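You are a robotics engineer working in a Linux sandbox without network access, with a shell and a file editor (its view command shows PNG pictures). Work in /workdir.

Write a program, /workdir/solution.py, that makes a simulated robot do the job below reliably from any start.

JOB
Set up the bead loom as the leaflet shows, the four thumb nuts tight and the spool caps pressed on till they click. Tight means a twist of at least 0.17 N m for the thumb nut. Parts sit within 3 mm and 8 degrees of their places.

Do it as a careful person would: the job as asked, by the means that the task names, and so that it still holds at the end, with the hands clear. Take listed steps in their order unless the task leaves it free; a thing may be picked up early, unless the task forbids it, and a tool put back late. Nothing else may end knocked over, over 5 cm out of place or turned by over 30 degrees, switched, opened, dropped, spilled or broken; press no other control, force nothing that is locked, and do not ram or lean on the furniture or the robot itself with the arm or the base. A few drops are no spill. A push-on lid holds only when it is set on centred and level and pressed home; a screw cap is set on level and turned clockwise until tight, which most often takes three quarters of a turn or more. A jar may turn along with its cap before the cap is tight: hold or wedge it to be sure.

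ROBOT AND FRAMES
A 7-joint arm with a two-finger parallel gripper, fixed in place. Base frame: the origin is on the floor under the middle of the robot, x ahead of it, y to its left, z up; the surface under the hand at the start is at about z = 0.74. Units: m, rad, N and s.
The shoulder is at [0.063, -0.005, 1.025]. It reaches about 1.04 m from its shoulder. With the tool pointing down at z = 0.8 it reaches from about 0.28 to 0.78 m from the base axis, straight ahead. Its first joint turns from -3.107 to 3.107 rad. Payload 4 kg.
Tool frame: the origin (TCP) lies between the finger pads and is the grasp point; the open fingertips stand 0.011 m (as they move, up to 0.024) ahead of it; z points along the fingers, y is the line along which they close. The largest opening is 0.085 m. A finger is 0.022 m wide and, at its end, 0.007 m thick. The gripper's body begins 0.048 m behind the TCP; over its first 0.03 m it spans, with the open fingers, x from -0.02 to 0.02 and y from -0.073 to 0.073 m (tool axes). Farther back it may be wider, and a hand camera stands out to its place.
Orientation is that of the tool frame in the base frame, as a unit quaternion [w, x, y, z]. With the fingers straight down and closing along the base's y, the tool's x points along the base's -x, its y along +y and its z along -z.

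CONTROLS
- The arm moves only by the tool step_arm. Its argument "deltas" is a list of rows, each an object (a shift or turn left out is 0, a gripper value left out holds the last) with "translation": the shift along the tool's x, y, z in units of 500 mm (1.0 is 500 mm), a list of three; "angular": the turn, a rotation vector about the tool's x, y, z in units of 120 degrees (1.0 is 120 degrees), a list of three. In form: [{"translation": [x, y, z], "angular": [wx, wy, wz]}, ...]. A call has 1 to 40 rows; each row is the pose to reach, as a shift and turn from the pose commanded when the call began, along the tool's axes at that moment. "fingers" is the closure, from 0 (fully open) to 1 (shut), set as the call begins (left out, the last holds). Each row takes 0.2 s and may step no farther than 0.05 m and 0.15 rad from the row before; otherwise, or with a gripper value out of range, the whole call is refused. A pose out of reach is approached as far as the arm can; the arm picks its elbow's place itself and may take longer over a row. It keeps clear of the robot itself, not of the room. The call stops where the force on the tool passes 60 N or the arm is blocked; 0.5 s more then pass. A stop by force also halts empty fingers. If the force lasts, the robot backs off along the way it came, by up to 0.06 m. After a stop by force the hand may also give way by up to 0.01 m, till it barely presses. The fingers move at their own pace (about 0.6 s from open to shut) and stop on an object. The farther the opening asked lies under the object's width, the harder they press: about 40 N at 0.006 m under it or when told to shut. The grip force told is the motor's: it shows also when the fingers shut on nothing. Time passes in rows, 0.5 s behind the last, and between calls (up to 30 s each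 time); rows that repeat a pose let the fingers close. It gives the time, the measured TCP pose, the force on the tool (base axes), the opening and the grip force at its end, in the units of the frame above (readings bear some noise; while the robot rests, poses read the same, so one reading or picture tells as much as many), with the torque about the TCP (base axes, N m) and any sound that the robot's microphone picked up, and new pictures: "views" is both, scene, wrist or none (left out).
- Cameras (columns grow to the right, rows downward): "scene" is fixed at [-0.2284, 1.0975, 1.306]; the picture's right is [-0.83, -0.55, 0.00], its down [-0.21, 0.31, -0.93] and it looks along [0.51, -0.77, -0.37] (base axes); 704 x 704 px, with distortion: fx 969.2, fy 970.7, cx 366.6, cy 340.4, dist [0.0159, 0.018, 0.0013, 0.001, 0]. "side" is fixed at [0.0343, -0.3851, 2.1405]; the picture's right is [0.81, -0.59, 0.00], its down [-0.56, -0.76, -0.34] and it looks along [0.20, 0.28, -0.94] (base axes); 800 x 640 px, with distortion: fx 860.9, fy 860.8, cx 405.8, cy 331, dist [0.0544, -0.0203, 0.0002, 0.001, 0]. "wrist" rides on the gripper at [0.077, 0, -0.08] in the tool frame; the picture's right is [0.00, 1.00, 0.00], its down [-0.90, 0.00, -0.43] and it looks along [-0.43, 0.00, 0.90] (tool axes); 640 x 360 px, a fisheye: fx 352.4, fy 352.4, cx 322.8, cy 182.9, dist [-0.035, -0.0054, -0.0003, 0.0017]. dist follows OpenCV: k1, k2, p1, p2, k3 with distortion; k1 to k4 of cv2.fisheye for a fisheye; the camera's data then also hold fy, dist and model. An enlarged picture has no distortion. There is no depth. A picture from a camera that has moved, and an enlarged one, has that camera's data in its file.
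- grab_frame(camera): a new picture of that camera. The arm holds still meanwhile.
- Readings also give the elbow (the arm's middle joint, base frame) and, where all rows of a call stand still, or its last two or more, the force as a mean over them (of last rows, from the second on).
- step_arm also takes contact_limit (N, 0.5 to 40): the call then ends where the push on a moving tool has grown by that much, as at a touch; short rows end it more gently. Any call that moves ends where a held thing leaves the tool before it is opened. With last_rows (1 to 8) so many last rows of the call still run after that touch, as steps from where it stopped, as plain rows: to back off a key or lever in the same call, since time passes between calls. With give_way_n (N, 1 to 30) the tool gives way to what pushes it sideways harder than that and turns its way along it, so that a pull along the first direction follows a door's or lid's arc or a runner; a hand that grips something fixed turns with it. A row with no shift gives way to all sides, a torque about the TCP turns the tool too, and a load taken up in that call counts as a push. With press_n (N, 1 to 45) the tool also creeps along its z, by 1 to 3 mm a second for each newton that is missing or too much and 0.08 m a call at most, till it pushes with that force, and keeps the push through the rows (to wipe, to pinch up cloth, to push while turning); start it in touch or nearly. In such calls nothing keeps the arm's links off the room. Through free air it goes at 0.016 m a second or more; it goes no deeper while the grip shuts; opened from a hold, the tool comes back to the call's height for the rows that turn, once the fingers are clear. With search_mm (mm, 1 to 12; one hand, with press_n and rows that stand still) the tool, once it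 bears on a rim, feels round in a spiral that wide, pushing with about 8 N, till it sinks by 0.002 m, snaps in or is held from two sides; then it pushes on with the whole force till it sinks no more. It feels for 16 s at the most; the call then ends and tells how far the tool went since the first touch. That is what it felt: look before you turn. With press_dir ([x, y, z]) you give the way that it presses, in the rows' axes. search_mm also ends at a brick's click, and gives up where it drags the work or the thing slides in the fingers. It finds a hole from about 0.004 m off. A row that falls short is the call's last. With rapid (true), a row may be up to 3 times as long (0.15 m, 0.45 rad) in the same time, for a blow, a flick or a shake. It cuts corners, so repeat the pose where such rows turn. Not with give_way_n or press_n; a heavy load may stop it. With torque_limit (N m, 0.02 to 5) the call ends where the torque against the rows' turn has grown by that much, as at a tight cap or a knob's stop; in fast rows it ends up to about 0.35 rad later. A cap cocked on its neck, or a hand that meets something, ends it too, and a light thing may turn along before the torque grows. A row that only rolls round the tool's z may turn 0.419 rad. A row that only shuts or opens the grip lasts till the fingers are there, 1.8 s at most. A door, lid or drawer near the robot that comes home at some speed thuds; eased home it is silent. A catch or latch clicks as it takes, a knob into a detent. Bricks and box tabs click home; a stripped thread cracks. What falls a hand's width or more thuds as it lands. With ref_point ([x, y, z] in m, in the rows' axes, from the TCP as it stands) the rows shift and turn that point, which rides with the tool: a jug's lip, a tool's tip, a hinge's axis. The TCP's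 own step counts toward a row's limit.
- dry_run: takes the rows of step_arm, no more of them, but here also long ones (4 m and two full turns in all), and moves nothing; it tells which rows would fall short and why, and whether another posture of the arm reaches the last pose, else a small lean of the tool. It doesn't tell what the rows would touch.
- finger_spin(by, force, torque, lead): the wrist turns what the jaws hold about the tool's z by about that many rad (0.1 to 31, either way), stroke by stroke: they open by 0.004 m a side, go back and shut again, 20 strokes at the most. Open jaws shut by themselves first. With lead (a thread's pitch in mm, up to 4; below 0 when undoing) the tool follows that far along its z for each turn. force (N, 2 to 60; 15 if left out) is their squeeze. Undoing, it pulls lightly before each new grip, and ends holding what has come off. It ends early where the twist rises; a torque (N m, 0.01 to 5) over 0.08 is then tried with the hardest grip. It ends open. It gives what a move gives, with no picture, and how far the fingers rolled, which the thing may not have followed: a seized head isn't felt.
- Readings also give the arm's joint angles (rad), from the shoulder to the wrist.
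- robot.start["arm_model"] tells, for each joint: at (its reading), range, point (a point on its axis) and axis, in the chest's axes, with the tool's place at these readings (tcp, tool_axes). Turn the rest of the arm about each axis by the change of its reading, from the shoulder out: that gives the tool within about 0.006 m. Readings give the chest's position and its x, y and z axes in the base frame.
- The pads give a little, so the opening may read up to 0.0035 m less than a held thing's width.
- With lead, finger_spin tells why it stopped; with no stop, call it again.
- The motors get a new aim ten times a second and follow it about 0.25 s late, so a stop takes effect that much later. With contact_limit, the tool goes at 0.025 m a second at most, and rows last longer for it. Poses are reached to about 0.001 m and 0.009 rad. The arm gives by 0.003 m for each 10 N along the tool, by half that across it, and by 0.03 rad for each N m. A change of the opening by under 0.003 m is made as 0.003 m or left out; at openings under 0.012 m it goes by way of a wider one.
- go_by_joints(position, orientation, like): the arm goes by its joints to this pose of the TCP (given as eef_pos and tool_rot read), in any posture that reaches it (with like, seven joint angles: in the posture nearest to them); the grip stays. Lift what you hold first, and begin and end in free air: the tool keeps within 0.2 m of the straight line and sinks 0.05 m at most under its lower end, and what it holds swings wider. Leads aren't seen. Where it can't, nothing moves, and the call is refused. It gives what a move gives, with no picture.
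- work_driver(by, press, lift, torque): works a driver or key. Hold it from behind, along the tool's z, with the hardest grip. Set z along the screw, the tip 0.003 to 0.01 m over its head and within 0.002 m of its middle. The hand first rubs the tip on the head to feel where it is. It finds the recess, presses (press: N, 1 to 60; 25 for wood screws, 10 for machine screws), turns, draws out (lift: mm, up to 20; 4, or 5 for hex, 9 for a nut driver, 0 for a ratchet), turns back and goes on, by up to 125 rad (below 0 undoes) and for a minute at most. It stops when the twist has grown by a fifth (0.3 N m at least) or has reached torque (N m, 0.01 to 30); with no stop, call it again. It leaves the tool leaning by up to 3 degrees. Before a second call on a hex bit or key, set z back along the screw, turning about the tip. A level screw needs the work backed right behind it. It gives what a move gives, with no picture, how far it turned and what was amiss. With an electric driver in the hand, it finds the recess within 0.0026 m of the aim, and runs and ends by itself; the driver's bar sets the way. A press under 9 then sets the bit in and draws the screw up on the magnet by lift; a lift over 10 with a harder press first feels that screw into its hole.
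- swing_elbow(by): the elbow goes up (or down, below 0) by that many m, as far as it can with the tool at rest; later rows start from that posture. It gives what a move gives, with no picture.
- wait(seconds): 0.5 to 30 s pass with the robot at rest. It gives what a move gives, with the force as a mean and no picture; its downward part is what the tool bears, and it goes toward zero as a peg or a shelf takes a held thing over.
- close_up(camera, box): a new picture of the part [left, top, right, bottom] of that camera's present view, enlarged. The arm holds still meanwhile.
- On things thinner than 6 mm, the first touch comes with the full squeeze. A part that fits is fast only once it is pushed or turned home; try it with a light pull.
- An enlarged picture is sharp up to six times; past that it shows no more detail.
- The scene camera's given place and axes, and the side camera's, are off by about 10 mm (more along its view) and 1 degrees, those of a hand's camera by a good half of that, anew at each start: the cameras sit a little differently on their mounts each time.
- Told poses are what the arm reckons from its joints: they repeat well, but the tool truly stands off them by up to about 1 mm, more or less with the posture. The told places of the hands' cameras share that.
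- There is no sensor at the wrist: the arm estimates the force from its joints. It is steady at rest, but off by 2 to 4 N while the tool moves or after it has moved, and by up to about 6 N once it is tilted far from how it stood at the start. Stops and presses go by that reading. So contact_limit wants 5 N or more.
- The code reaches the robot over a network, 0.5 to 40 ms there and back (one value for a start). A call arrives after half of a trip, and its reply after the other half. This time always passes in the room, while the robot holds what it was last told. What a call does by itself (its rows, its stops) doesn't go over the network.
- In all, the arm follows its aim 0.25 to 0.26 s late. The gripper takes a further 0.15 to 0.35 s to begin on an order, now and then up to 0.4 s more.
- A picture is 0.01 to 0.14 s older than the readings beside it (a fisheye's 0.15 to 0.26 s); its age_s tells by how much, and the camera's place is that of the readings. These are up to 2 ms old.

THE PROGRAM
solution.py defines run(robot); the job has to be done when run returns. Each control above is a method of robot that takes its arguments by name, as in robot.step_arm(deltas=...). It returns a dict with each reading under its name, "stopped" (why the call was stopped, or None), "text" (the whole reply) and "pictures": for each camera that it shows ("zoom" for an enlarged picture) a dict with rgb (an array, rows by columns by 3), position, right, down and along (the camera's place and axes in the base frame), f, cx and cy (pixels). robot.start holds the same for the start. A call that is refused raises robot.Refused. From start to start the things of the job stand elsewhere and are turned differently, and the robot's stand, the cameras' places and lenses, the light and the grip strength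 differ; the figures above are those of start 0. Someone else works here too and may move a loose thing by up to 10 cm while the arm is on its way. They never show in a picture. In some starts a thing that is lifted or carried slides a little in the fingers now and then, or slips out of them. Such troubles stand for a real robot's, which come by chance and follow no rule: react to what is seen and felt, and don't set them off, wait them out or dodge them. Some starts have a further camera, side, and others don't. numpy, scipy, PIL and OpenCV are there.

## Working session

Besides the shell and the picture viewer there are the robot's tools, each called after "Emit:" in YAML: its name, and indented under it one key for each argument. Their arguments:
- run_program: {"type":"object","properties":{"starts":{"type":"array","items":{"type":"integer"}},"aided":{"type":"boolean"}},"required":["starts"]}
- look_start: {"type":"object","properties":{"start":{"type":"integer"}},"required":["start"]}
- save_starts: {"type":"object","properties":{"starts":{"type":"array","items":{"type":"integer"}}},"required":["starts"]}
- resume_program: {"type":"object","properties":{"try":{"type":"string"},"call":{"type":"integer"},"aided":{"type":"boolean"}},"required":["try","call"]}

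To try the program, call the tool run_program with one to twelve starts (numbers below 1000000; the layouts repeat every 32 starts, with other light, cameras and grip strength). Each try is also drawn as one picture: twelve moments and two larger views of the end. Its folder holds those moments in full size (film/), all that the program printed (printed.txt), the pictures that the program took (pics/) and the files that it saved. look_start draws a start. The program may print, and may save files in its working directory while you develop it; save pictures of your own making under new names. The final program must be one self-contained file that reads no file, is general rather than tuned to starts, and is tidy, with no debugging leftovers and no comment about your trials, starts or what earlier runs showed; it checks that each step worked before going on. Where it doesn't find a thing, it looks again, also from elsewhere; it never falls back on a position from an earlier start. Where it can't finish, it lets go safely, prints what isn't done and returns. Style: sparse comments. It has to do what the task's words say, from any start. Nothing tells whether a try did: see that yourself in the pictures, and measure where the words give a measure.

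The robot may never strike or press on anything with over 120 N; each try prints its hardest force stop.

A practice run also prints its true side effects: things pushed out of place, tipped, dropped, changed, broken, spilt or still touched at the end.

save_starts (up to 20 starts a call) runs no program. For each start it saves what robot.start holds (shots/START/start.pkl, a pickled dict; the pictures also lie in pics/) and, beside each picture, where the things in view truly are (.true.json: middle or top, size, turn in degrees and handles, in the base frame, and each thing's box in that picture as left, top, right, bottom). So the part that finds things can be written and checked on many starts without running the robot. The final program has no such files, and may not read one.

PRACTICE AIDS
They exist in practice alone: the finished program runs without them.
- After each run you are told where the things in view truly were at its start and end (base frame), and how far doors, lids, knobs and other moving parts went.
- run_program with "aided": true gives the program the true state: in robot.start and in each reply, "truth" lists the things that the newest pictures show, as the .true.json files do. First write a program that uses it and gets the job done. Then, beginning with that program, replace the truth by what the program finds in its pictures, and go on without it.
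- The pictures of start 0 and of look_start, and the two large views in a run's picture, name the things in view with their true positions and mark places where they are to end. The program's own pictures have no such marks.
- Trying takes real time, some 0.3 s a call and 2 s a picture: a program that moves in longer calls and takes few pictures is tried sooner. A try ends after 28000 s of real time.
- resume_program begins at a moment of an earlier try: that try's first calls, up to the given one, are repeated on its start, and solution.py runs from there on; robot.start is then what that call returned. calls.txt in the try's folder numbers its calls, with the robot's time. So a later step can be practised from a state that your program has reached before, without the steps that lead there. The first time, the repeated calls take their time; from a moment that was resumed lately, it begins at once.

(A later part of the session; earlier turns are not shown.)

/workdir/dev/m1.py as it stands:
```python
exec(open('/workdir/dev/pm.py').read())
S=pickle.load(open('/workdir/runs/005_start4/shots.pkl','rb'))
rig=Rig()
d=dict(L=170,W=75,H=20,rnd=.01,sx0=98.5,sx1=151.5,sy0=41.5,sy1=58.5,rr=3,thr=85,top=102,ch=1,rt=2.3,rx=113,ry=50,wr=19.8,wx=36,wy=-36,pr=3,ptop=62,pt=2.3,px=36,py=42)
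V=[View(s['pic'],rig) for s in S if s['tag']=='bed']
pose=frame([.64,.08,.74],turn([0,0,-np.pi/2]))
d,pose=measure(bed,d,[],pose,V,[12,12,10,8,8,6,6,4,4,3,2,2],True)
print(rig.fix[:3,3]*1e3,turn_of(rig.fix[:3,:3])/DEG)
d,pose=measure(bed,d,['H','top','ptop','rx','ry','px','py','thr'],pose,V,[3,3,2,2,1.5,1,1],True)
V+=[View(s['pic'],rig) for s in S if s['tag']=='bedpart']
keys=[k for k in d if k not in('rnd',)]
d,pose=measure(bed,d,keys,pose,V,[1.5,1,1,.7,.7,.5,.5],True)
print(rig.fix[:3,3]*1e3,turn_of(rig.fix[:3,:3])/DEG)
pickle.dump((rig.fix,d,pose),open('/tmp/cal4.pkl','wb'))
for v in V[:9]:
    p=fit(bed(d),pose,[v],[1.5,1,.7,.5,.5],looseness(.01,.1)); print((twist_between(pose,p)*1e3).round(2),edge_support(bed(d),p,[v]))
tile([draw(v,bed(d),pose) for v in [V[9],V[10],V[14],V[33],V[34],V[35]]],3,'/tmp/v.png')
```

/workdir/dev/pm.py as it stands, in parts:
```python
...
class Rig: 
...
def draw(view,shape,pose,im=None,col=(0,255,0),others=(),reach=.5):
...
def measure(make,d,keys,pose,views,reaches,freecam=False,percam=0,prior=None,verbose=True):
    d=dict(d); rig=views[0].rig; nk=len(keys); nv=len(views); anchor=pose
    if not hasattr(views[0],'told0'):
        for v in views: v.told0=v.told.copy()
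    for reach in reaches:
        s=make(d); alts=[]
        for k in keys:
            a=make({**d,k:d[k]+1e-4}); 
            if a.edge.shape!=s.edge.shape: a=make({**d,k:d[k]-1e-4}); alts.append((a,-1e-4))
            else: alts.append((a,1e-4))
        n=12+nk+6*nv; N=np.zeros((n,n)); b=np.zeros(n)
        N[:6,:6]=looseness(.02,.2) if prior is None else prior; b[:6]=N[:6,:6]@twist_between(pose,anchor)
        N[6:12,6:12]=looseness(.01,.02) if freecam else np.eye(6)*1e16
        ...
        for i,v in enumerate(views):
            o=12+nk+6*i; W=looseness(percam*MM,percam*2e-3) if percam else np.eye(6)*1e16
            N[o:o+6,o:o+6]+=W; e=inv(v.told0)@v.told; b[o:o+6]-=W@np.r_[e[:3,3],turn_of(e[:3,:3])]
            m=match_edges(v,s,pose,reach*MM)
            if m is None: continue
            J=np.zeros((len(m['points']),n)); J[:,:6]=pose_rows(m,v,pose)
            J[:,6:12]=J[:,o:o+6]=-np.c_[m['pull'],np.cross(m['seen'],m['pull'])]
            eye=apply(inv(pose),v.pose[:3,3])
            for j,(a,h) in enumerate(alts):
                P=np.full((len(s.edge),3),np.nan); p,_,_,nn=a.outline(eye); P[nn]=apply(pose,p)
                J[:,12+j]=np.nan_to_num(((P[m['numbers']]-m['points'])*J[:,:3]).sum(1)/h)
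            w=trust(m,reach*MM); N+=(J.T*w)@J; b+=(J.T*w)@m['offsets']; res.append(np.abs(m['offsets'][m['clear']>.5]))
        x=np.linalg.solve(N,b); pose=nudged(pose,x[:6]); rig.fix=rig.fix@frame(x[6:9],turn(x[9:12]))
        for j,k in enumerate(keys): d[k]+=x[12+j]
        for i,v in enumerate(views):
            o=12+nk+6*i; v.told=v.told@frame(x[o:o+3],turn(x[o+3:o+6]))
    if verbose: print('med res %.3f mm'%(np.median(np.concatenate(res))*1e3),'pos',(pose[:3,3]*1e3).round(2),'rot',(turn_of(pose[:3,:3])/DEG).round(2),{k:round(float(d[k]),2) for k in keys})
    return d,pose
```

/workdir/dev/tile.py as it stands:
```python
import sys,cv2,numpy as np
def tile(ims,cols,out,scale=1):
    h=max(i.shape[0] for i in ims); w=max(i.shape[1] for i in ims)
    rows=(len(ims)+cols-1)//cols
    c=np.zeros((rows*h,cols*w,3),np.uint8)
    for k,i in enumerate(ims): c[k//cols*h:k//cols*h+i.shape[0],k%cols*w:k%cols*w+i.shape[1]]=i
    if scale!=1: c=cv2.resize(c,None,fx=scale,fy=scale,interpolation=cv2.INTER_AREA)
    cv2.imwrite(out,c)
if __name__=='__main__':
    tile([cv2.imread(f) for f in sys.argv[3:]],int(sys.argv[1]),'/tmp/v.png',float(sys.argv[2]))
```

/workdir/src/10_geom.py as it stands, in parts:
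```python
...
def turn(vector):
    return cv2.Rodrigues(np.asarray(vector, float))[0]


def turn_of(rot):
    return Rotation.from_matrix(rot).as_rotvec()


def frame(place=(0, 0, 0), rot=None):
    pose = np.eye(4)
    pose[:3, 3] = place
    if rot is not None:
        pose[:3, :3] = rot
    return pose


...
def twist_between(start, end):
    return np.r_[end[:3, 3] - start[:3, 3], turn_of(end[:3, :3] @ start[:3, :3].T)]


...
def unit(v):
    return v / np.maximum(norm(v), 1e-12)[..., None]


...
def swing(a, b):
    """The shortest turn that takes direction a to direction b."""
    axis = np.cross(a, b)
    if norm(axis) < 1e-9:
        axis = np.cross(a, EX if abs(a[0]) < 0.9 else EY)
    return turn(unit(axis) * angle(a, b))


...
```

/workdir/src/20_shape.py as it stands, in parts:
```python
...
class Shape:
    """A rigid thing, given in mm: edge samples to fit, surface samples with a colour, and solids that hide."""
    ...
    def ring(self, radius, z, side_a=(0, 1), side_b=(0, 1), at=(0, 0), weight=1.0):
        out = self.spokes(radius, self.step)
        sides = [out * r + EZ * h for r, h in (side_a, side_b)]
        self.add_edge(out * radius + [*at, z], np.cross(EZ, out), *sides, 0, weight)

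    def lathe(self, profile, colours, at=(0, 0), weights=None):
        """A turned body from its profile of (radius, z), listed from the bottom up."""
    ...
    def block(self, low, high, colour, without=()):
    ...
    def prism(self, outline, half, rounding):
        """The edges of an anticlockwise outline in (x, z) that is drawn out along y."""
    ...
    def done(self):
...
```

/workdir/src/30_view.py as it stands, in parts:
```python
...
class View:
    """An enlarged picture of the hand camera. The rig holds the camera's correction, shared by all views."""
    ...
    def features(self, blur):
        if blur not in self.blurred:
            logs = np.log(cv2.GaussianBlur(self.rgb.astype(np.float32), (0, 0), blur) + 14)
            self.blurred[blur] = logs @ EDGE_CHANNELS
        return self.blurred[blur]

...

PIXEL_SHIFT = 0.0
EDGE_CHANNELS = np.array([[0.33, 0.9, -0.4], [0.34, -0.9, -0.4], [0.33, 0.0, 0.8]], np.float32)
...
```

View /tmp/v.png

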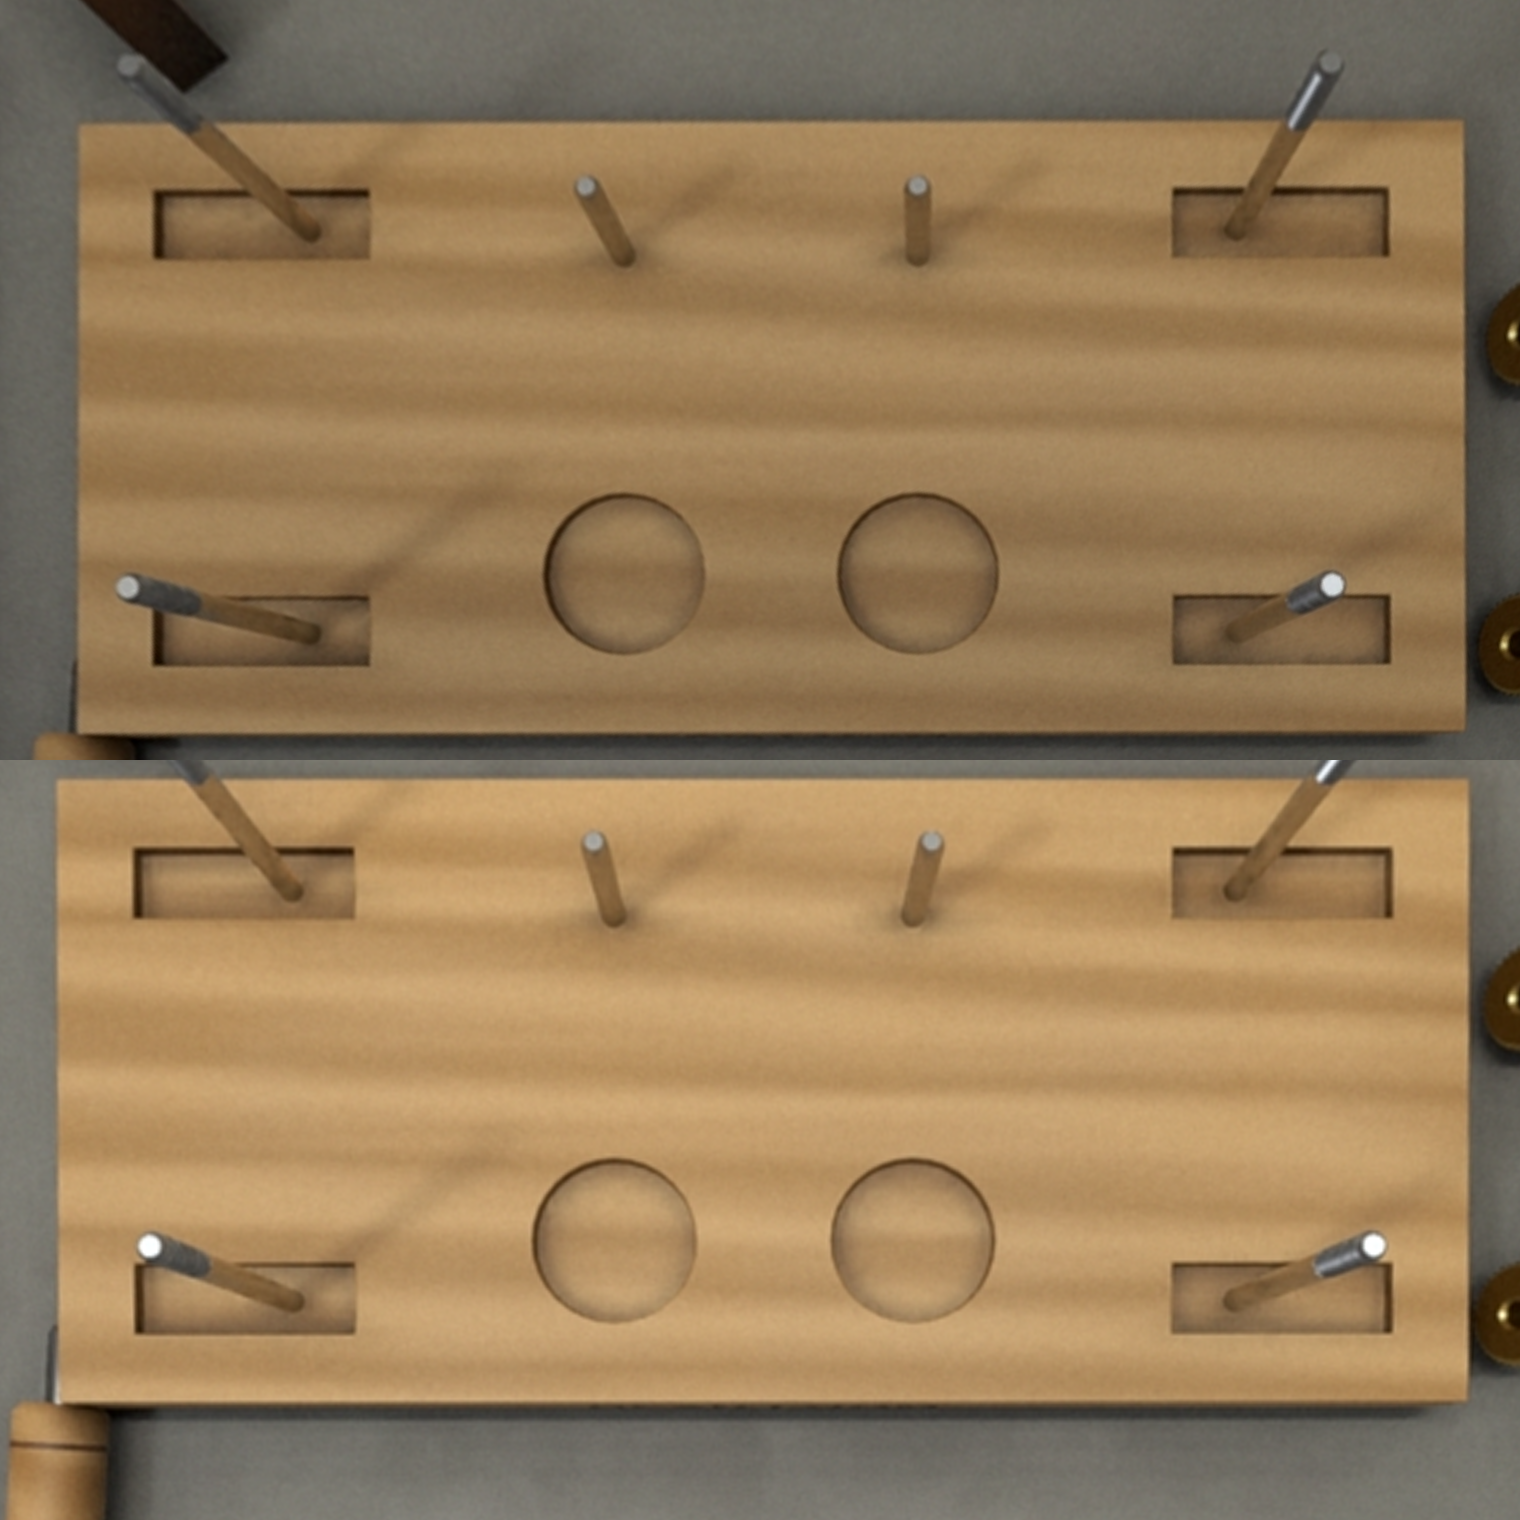

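```bash
cd /workdir && python3 - <<'E'
s=open('dev/pm.py').read()
s=s.replace("""    if not hasattr(views[0],'told0'):
        for v in views: v.told0=v.told.copy()""","""    for v in views:
        if not hasattr(v,'told0'): v.told0=v.told.copy()""")
open('dev/pm.py','w').write(s)
s=open('dev/m1.py').read()
s=s.replace("rig=Rig()","rig=Rig(); PIXEL_SHIFT=float(sys.argv[1])").replace("H=20","H=22").replace("rx=113","rx=115").replace("ptop=62","ptop=64").replace("thr=85","thr=86")
s=s.replace("print(rig.fix[:3,3]*1e3,turn_of(rig.fix[:3,:3])/DEG)\npickle","d,pose=measure(bed,d,[k for k in keys if k!='L'],pose,V,[.7,.5,.5,.4,.3],True,percam=.5)\nprint(rig.fix[:3,3]*1e3,turn_of(rig.fix[:3,:3])/DEG)\nfor v in V[9::3]: print((twist_between(v.told0,v.told)*1e3).round(2))\npickle")
s=s.replace("for v in V[:9]:","for v in V[:0]:")
open('dev/m1.py','w').write(s)
E
python3 dev/m1.py 0 | grep -v '^\[' ; python3 dev/m1.py -0.5
```

```text
med res 0.232 mm pos [639.33  80.46 741.71] rot [ 6.000e-02  1.000e-02 -8.989e+01] {}
med res 0.213 mm pos [639.32  80.48 742.33] rot [ 4.000e-02  3.000e-02 -8.988e+01] {'H': 21.3, 'top': 99.91, 'ptop': 62.41, 'rx': 114.86, 'ry': 49.98, 'px': 36.02, 'py': 42.04, 'thr': 85.09}
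med res 0.138 mm pos [639.33  80.51 741.89] rot [ 2.000e-02  3.000e-02 -8.991e+01] {'L': 170.5, 'W': 75.19, 'H': 21.49, 'sx0': 98.54, 'sx1': 151.96, 'sy0': 41.25, 'sy1': 58.73, 'rr': 2.84, 'thr': 83.59, 'top': 100.26, 'ch': 1.35, 'rt': 2.01, 'rx': 115.26, 'ry': 50.12, 'wr': 19.94, 'wx': 36.06, 'wy': -36.1, 'pr': 2.91, 'ptop': 62.81, 'pt': 1.94, 'px': 36.1, 'py': 42.13}
med res 0.070 mm pos [639.34  80.49 742.12] rot [ 3.000e-02  7.000e-02 -9.002e+01] {'W': 75.21, 'H': 21.18, 'sx0': 98.55, 'sx1': 151.99, 'sy0': 41.27, 'sy1': 58.73, 'rr': 2.85, 'thr': 82.45, 'top': 99.99, 'ch': 1.41, 'rt': 2.03, 'rx': 115.28, 'ry': 50.13, 'wr': 19.93, 'wx': 36.07, 'wy': -36.11, 'pr': 2.93, 'ptop': 62.64, 'pt': 1.94, 'px': 36.1, 'py': 42.12}
med res 0.232 mm pos [639.33  80.46 741.75] rot [ 7.000e-02  1.000e-02 -8.985e+01] {}
[-2.13356441  8.42350919  8.28188621] [-0.26954663  0.08356945 -0.06781434]
med res 0.214 mm pos [639.32  80.47 742.33] rot [ 4.000e-02  2.000e-02 -8.985e+01] {'H': 21.34, 'top': 99.96, 'ptop': 62.43, 'rx': 114.85, 'ry': 49.97, 'px': 36.01, 'py': 42.04, 'thr': 85.08}
med res 0.128 mm pos [639.32  80.51 742.16] rot [ 1.000e-02  3.000e-02 -8.989e+01] {'L': 170.53, 'W': 75.21, 'H': 21.24, 'sx0': 98.53, 'sx1': 151.97, 'sy0': 41.27, 'sy1': 58.74, 'rr': 2.84, 'thr': 83.31, 'top': 99.98, 'ch': 1.31, 'rt': 2.01, 'rx': 115.29, 'ry': 50.14, 'wr': 19.95, 'wx': 36.07, 'wy': -36.1, 'pr': 2.92, 'ptop': 62.52, 'pt': 1.93, 'px': 36.12, 'py': 42.16}
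med res 0.068 mm pos [639.34  80.49 742.06] rot [ 3.e-02  7.e-02 -9.e+01] {'W': 75.21, 'H': 21.24, 'sx0': 98.57, 'sx1': 152.02, 'sy0': 41.28, 'sy1': 58.74, 'rr': 2.85, 'thr': 82.42, 'top': 100.05, 'ch': 1.37, 'rt': 2.03, 'rx': 115.3, 'ry': 50.13, 'wr': 19.93, 'wx': 36.07, 'wy': -36.12, 'pr': 2.93, 'ptop': 62.71, 'pt': 1.94, 'px': 36.1, 'py': 42.13}
[-1.89220102  8.35423674  7.63116054] [-0.29738547  0.02379431  0.07666089]
[-0.1   0.04  0.07 -0.07  0.05 -0.27]
[ 0.06  0.11  0.07  0.04 -0.05 -0.12]
[-0.02 -0.12 -0.13 -0.14 -0.05  0.16]
[-0.13  0.23  0.39  0.21  0.15  0.12]
[ 0.09 -0.06 -0.16 -0.1   0.01  0.15]
[ 0.06 -0.11  0.06 -0.25 -0.02 -0.04]
[ 0.06 -0.02  0.13 -0.06 -0.44 -0.07]
[-0.15  0.09  0.11  0.11 -0.13 -0.29]
[-0.04  0.07 -0.04  0.01 -0.19 -0.24]
```

```bash
cd /workdir && sed -i 's/logs = np.log(cv2.GaussianBlur(self.rgb.astype(np.float32), (0, 0), blur) + 14)/logs = cv2.GaussianBlur(np.log(self.rgb.astype(np.float32) + 20), (0, 0), blur)/; s/^PIXEL_SHIFT = 0.0/PIXEL_SHIFT = -0.5/' src/30_view.py && cat >> dev/pm.py <<'E'
def cheek(d):
    s=Shape(1.5); L,W,H=d['L'],d['W'],d['H']; n0,n1,nz=d['n0'],d['n1'],H-d['nd']
    s.prism([(-L,-H),(L,-H),(L,H),(n1,H),(n1,nz),(n0,nz),(n0,H),(-L,H)],W,d['rnd'])
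    s.block((-L,-W,-H),(L,W,nz),'walnut'); s.block((-L,-W,nz-1),(n0,W,H),'walnut'); s.block((n1,-W,nz-1),(L,W,H),'walnut')
    s.ring(d['hr'],H,at=(d['hx'],0)); return s.done()
def bridge(d):
    s=Shape(1.5); L,W,H=d['L'],d['W'],d['H']
    s.prism([(-L,-8),(L,-8),(L,H-8),(-L,H-8)],W,d['rnd']); s.block((-L,-W,-8),(L,W,H-8),'wood')
    for x in (-1,1): s.ring(d['hr'],H-8,at=(x*d['hx'],0))
    return s.done()
def roller(d):
    s=Shape(1.5); r,b,a,L,c=d['r'],d['b'],d['a'],d['L'],d['c']
    h=[(0,-L),(a-1,-L),(a,1-L),(a,-b),(r-c,-b),(r,c-b),(r,-d['g1']),(r,-d['g0'])]
    s.lathe(h+[(x,-z) for x,z in h[::-1]],['any']*15); return s.done()
def tin(d):
    s=Shape(1.2); H=d['H']
    s.lathe([(0,-H),(d['rb'],-H),(d['rb'],d['z0']),(d['r'],d['z0']),(d['r'],d['z1']),(d['r'],d['z2']),(d['r'],H-d['c']),(d['rt'],H),(d['ri'],H),(0,H)],['any']*9); return s.done()
def spool(d):
    s=Shape(1.2); H=d['H']; r=d['r']
    h=[(0,-H),(d['h0'],-H+d['hd']),(d['h1'],-H),(d['rt'],-H),(r,d['c']-H),(r,-d['t'])]
    s.lathe(h+[(x,-z) for x,z in h[::-1]],['any']*11); return s.done()
def nut(d):
    s=Shape(1.0); H=d['H']; r=d['r']
    s.lathe([(0,-H),(d['h0'],-H+1),(d['h1'],-H),(d['rb'],-H),(d['rb'],d['z0']),(d['r0'],d['z0']),(r,d['z1']),(r,H-d['c']),(d['rt'],H),(d['h1'],H),(d['h0'],H-d['hd']),(0,H-1)],['any']*11); return s.done()
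def cap(d):
    s=Shape(.8); H=d['H']; r=d['r']
    s.lathe([(0,-H+1),(d['h0'],-H+d['hd']),(d['h1'],-H),(r,-H),(r,H-d['c']),(d['rt'],H),(0,H)],['any']*6); return s.done()
E
cat > dev/m2.py <<'E'
exec(open('/workdir/dev/pm.py').read())
S=pickle.load(open('/workdir/runs/005_start4/shots.pkl','rb'))
rig=Rig(); rig.fix=pickle.load(open('/tmp/cal4.pkl','rb'))[0]
def Rz(a): return turn([0,0,a*DEG])
jobs={
'cheek':(cheek,dict(L=26,W=8,H=30,n0=6,n1=18,nd=16,rnd=.8,hr=3.7,hx=-10),frame([.568,.482,.779],Rz(175+180))),
'bridge':(bridge,dict(L=61,W=9,H=12,rnd=.5,hr=3.7,hx=50),frame([.606,-.252,.757],Rz(99+90))),
'roller':(roller,dict(r=11,b=40,a=4,L=60,c=1.5,g0=30,g1=32),frame([.543,.39,.76],turn([np.pi/2,0,0]))),
'tin':(tin,dict(H=11,rb=18.3,z0=2,r=19,z1=4,z2=7,c=1,rt=18,ri=15.5),frame([.484,.345,.76])),
'spool':(spool,dict(H=16,r=13,h0=3.5,h1=4.5,hd=1,rt=12,c=1,t=13),frame([.463,-.197,.765])),
'spoolb':(spool,dict(H=16,r=13,h0=3.5,h1=4.5,hd=1,rt=12,c=1,t=13),frame([.422,-.3,.753],turn([0,np.pi/2,0]))),
'nut':(nut,dict(H=8,r=12.5,h0=3,h1=4,hd=1,rb=8,z0=-2,r0=11.5,z1=-1,c=1,rt=11),frame([.555,-.191,.757])),
'nut64':(nut,dict(H=8,r=12.5,h0=3,h1=4,hd=1,rb=8,z0=-2,r0=11.5,z1=-1,c=1,rt=11),frame([.587,-.113,.751],swing(EZ,np.array([-.3,.85,.44])))),
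'cap':(cap,dict(H=8,r=7.5,h0=3,h1=4,hd=1,c=2.5,rt=5.7),frame([.504,-.243,.757])),
'cap180':(cap,dict(H=8,r=7.5,h0=3,h1=4,hd=1,c=2.5,rt=5.7),frame([.673,-.37,.748],turn([np.pi,0,0]))),
}
def tri(V,mask):
    A=np.zeros((3,3));b=np.zeros(3)
    for v in V:
        m=mask(v.rgb.astype(float)); n,lab,st,ce=cv2.connectedComponentsWithStats(m.astype('u1')); k=1+np.argmax(st[1:,4])
        d=unit(v.pose[:3,:3]@np.r_[(ce[k]-v.centre)/v.f,1]); P=np.eye(3)-np.outer(d,d); A+=P;b+=P@v.pose[:3,3]
    return np.linalg.solve(A,b)
ims=[]
for n in sys.argv[1:]:
    make,d,pose=jobs[n]; V=[View(s['pic'],rig) for s in S if s['tag']==n]
    if n.startswith('cap'): pose[:3,3]=tri(V,lambda c:(c[...,2]<.4*c[...,1]))
    d,pose=measure(make,d,[],pose,V,[3,3,2,2,1.5,1.5,1,1],verbose=False)
    print(n); d,pose=measure(make,d,list(d),pose,V,[1.5,1,1,1,.7,.7,.5,.5,.3,.3,.2,.2],percam=.3)
    ims+=[draw(v,make(d),pose) for v in V[:3]]
tile(ims,3,'/tmp/v.png',.9)
E
python3 dev/m2.py cheek bridge roller
```

```text
cheek
med res 0.035 mm pos [567.66 482.52 779.  ] rot [ 0.08 -0.01 -5.24] {'L': 26.12, 'W': 8.08, 'H': 30.34, 'n0': 6.72, 'n1': 17.91, 'nd': 16.66, 'rnd': 1.1, 'hr': 3.69, 'hx': -9.68}
bridge
med res 0.049 mm pos [ 605.92 -251.69  756.64] rot [-7.0000e-02 -1.0000e-02 -1.7091e+02] {'L': 61.18, 'W': 9.01, 'H': 11.78, 'rnd': 0.36, 'hr': 3.72, 'hx': 50.21}
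roller
med res 0.054 mm pos [542.79 389.39 759.76] rot [90.09 -2.72  2.74] {'r': 11.04, 'b': 39.88, 'a': 3.99, 'L': 59.46, 'c': 2.06, 'g0': 30.13, 'g1': 31.84}
```

View /tmp/v.png

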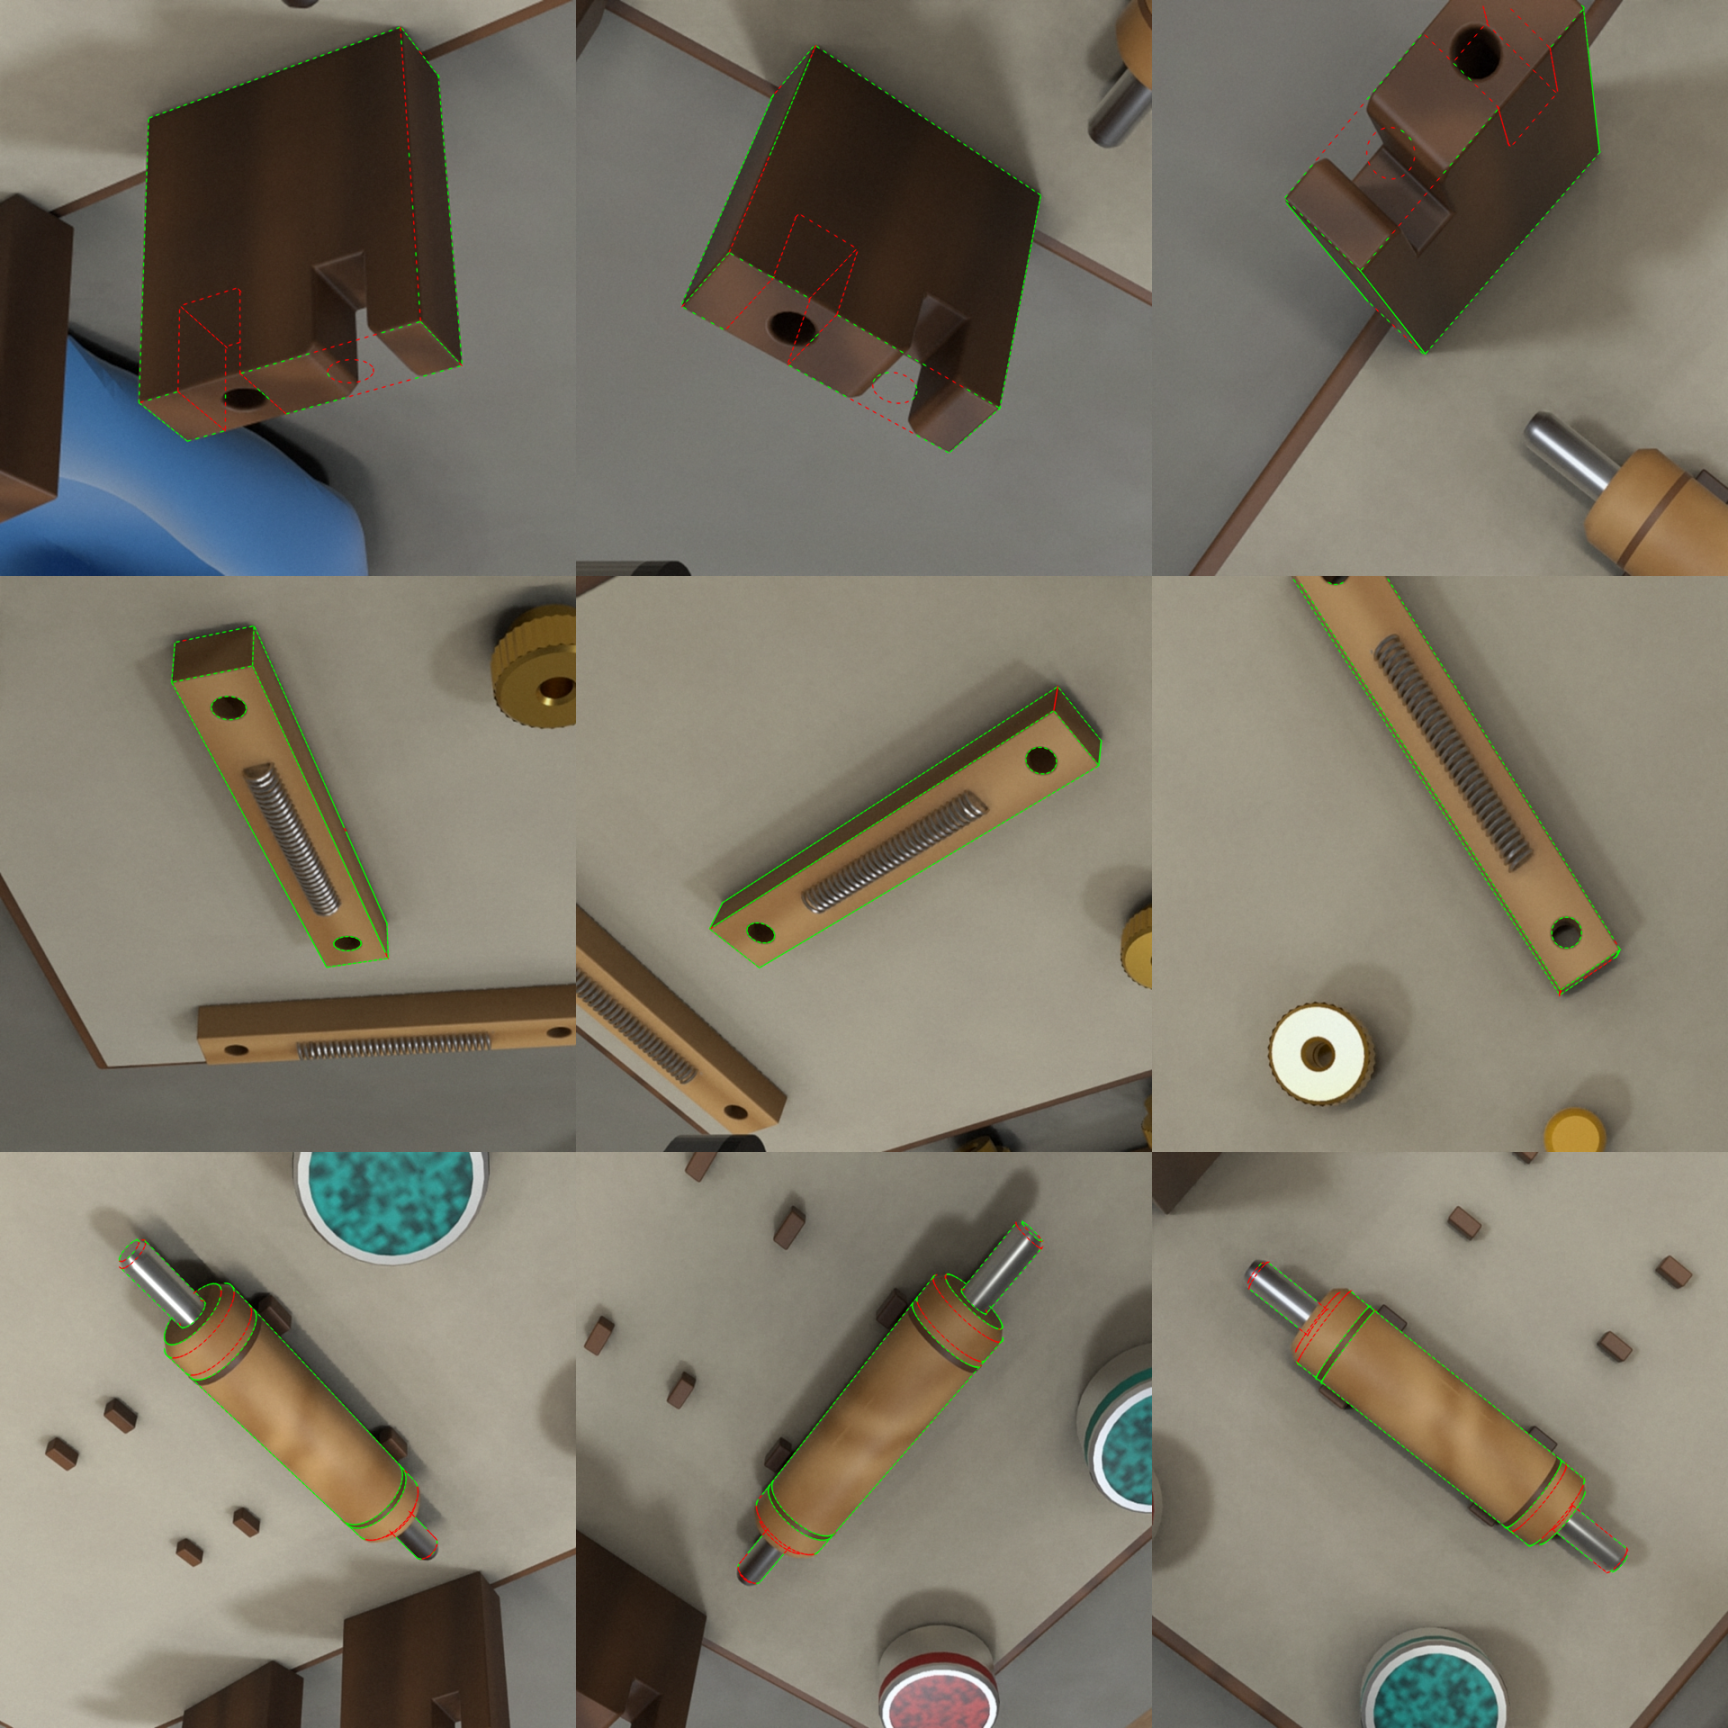

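```bash
cd /workdir && sed -i 's/Rz(175+180)/Rz(175)/; s/n0=6,n1=18,nd=16/n0=7,n1=17,nd=15/; s/for v in V\[:3\]/for v in V[:4:3]/; s/tile(ims,3,.\/tmp\/v.png.,.9)/tile(ims,4,"\/tmp\/v.png",.72)/' dev/m2.py && python3 dev/m2.py cheek tin spool spoolb nut nut64 cap cap180
```

```text
cheek
med res 0.051 mm pos [567.66 482.54 779.01] rot [-0.0000e+00 -1.3000e-01  1.7477e+02] {'L': 26.04, 'W': 8.03, 'H': 30.22, 'n0': 7.42, 'n1': 16.69, 'nd': 16.19, 'rnd': 0.78, 'hr': 3.69, 'hx': -9.87}
tinTraceback (most recent call last):
  File "/workdir/dev/m2.py", line 28, in <module>
    print(n); d,pose=measure(make,d,list(d),pose,V,[1.5,1,1,1,.7,.7,.5,.5,.3,.3,.2,.2],percam=.3)
                     ~~~~~~~^^^^^^^^^^^^^^^^^^^^^^^^^^^^^^^^^^^^^^^^^^^^^^^^^^^^^^^^^^^^^^^^^^^^^
  File "<string>", line 57, in measure
IndexError: index 797 is out of bounds for axis 0 with size 797
```

View /tmp/v.png

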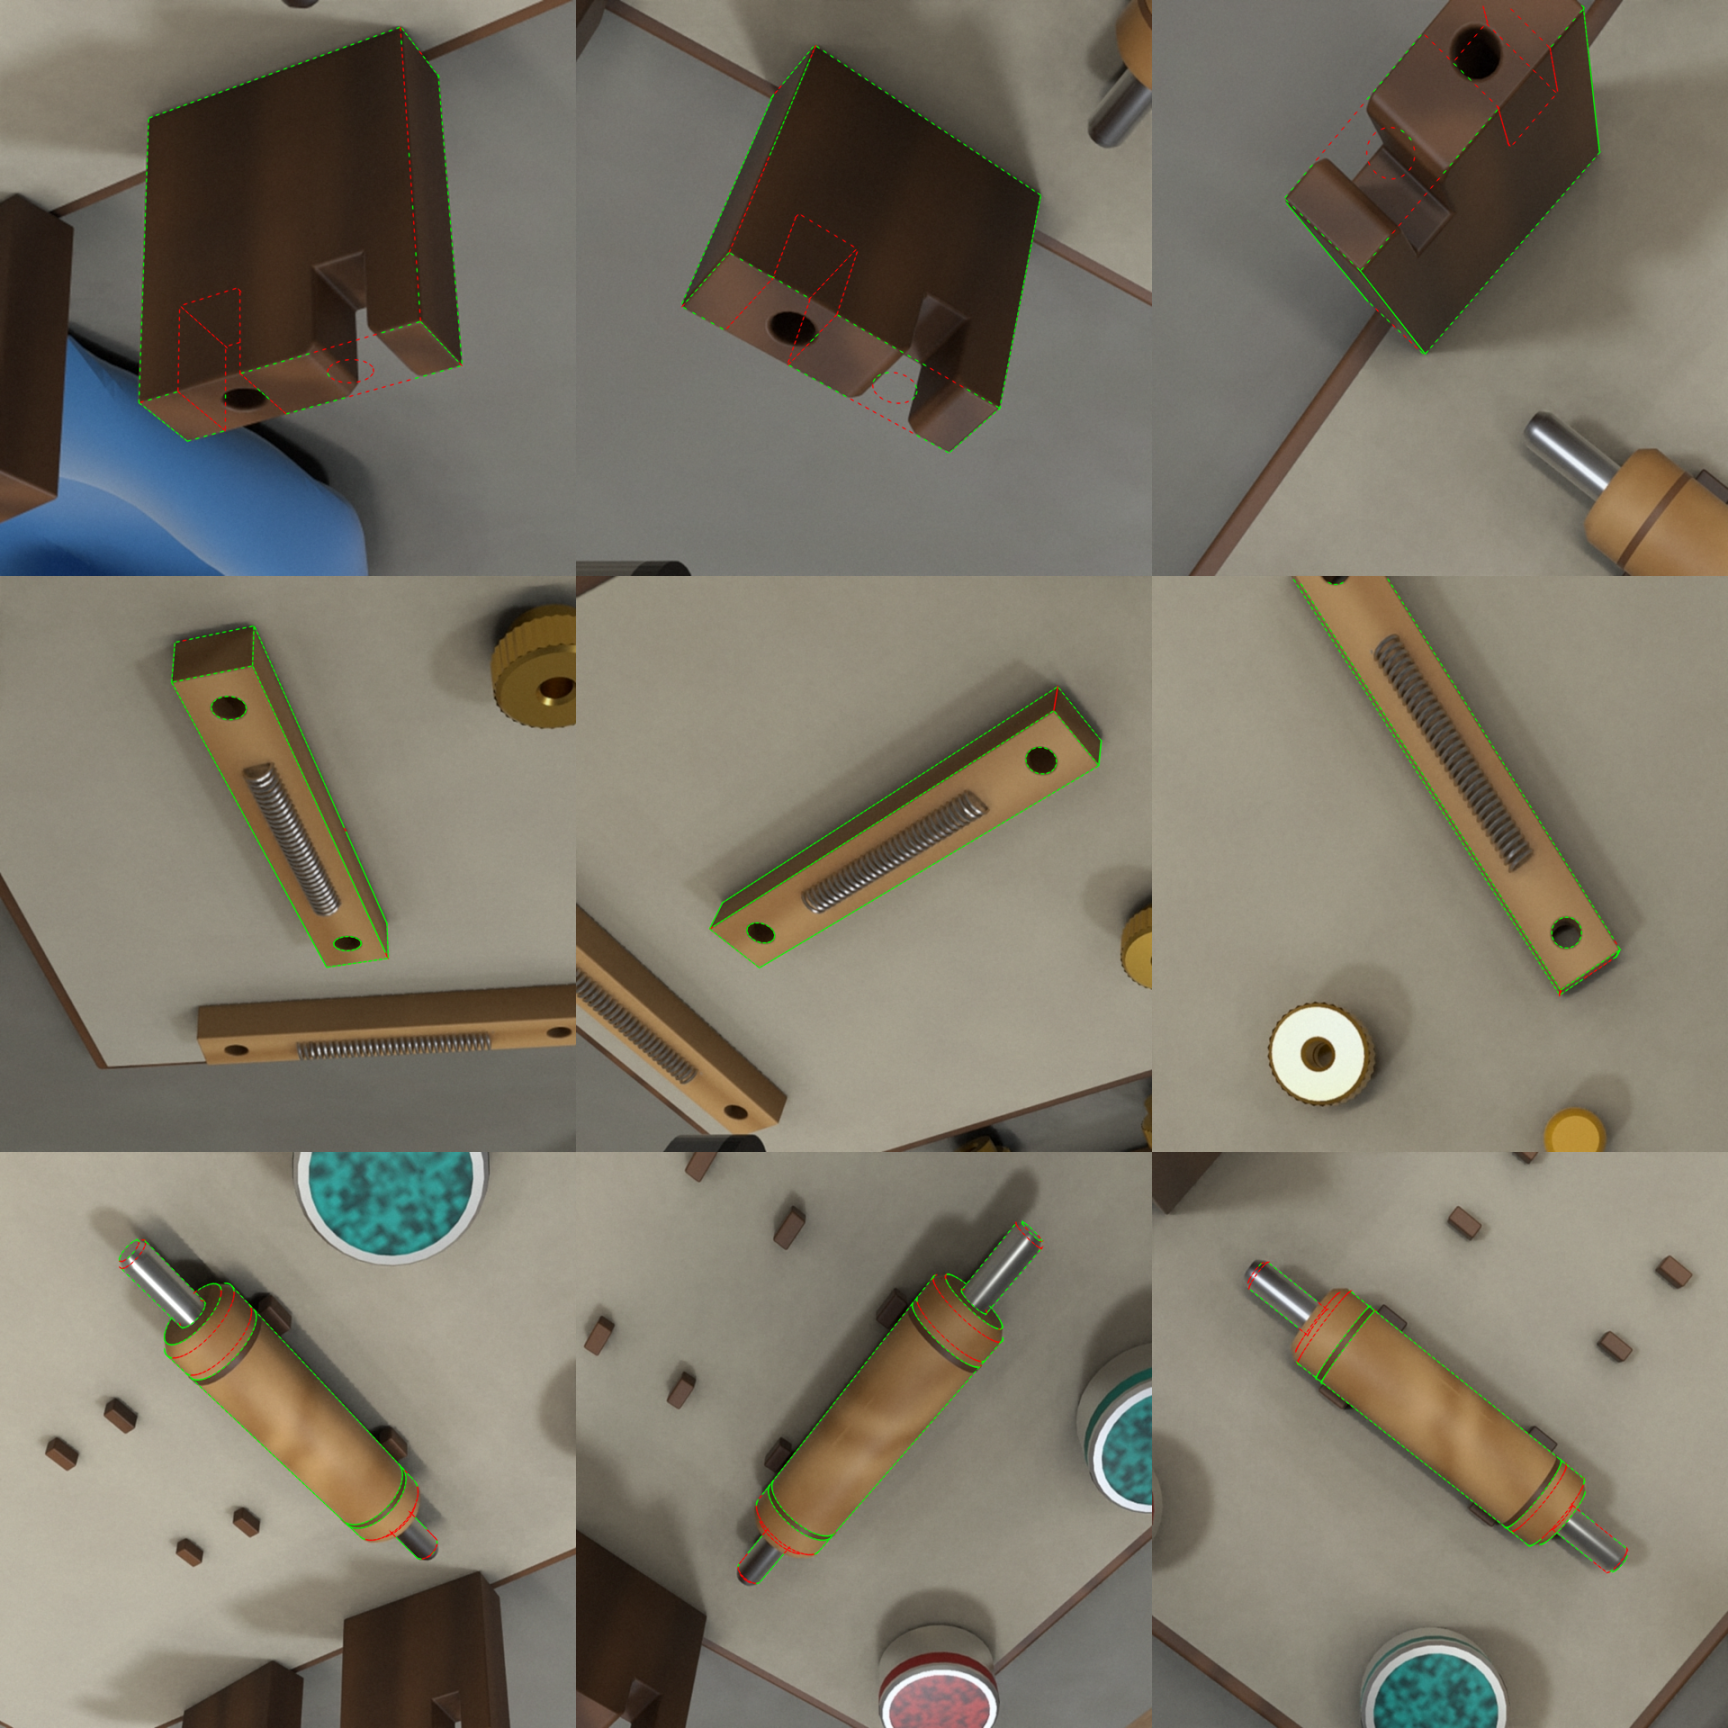

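```bash
cd /workdir && python3 - <<'E'
s=open('dev/pm.py').read()
s=s.replace("            for j,(a,h) in enumerate(alts):\n","            for j,(a,h) in enumerate(alts):\n                if a.edge.shape!=s.edge.shape: continue\n")
s=s.replace("(d['rb'],d['z0']),(d['r'],d['z0']),(d['r'],d['z1'])","(d['rb'],d['z0']),(d['r'],d['z0']),(d['r'],d['z0']+d['z1'])")
open('dev/pm.py','w').write(s)
s=open('dev/m2.py').read()
s=s.replace("z0=2,r=19,z1=4","z0=2,r=19,z1=1.5")
open('dev/m2.py','w').write(s)
E
rm -f /tmp/v.png; python3 dev/m2.py cheek tin spool spoolb nut nut64 cap cap180
```

```text
cheek
med res 0.051 mm pos [567.66 482.54 779.01] rot [-0.0000e+00 -1.3000e-01  1.7477e+02] {'L': 26.04, 'W': 8.03, 'H': 30.22, 'n0': 7.42, 'n1': 16.69, 'nd': 16.19, 'rnd': 0.78, 'hr': 3.69, 'hx': -9.87}
tin
med res 0.043 mm pos [483.27 345.01 760.62] rot [ 0.11  0.09 -0.66] {'H': 10.21, 'rb': 19.14, 'z0': 3.05, 'r': 19.18, 'z1': 0.05, 'z2': 7.86, 'c': 2.36, 'rt': 18.06, 'ri': 15.95}
spool
med res 0.037 mm pos [ 462.44 -196.44  764.58] rot [ 0.01 -0.28 -5.07] {'H': 16.32, 'r': 13.03, 'h0': 3.53, 'h1': 4.57, 'hd': 1.01, 'rt': 12.56, 'c': 1.05, 't': 13.32}
spoolb
med res 0.049 mm pos [ 421.68 -300.31  752.25] rot [ 2.01 90.03 -1.79] {'H': 15.97, 'r': 13.41, 'h0': 3.36, 'h1': 4.62, 'hd': 1.11, 'rt': 12.5, 'c': 0.19, 't': 12.99}
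nut
med res 0.055 mm pos [ 554.7  -190.38  756.03] rot [0.26 0.31 3.45] {'H': 8.74, 'r': 12.83, 'h0': 3.37, 'h1': 4.34, 'hd': 1.11, 'rb': 7.66, 'z0': -1.85, 'r0': 11.35, 'z1': -0.32, 'c': 0.89, 'rt': 11.57}
nut64
med res 0.040 mm pos [ 587.14 -111.61  750.91] rot [-63.45  -7.75 -14.01] {'H': 8.08, 'r': 13.0, 'h0': 2.17, 'h1': 4.39, 'hd': 0.94, 'rb': 9.02, 'z0': -2.02, 'r0': 11.48, 'z1': -0.99, 'c': 1.0, 'rt': 11.4}
cap
med res 0.028 mm pos [ 508.54 -240.61  755.92] rot [-0.02  0.18 -1.01] {'H': 7.26, 'r': 8.02, 'h0': 3.0, 'h1': 4.0, 'hd': 1.0, 'c': 2.97, 'rt': 6.04}
cap180
med res 0.034 mm pos [ 665.31 -363.97  746.51] rot [ 1.7982e+02 -2.1000e-01  1.1000e-01] {'H': 7.34, 'r': 7.99, 'h0': 3.0, 'h1': 4.27, 'hd': 1.0, 'c': 2.48, 'rt': 5.77}
```

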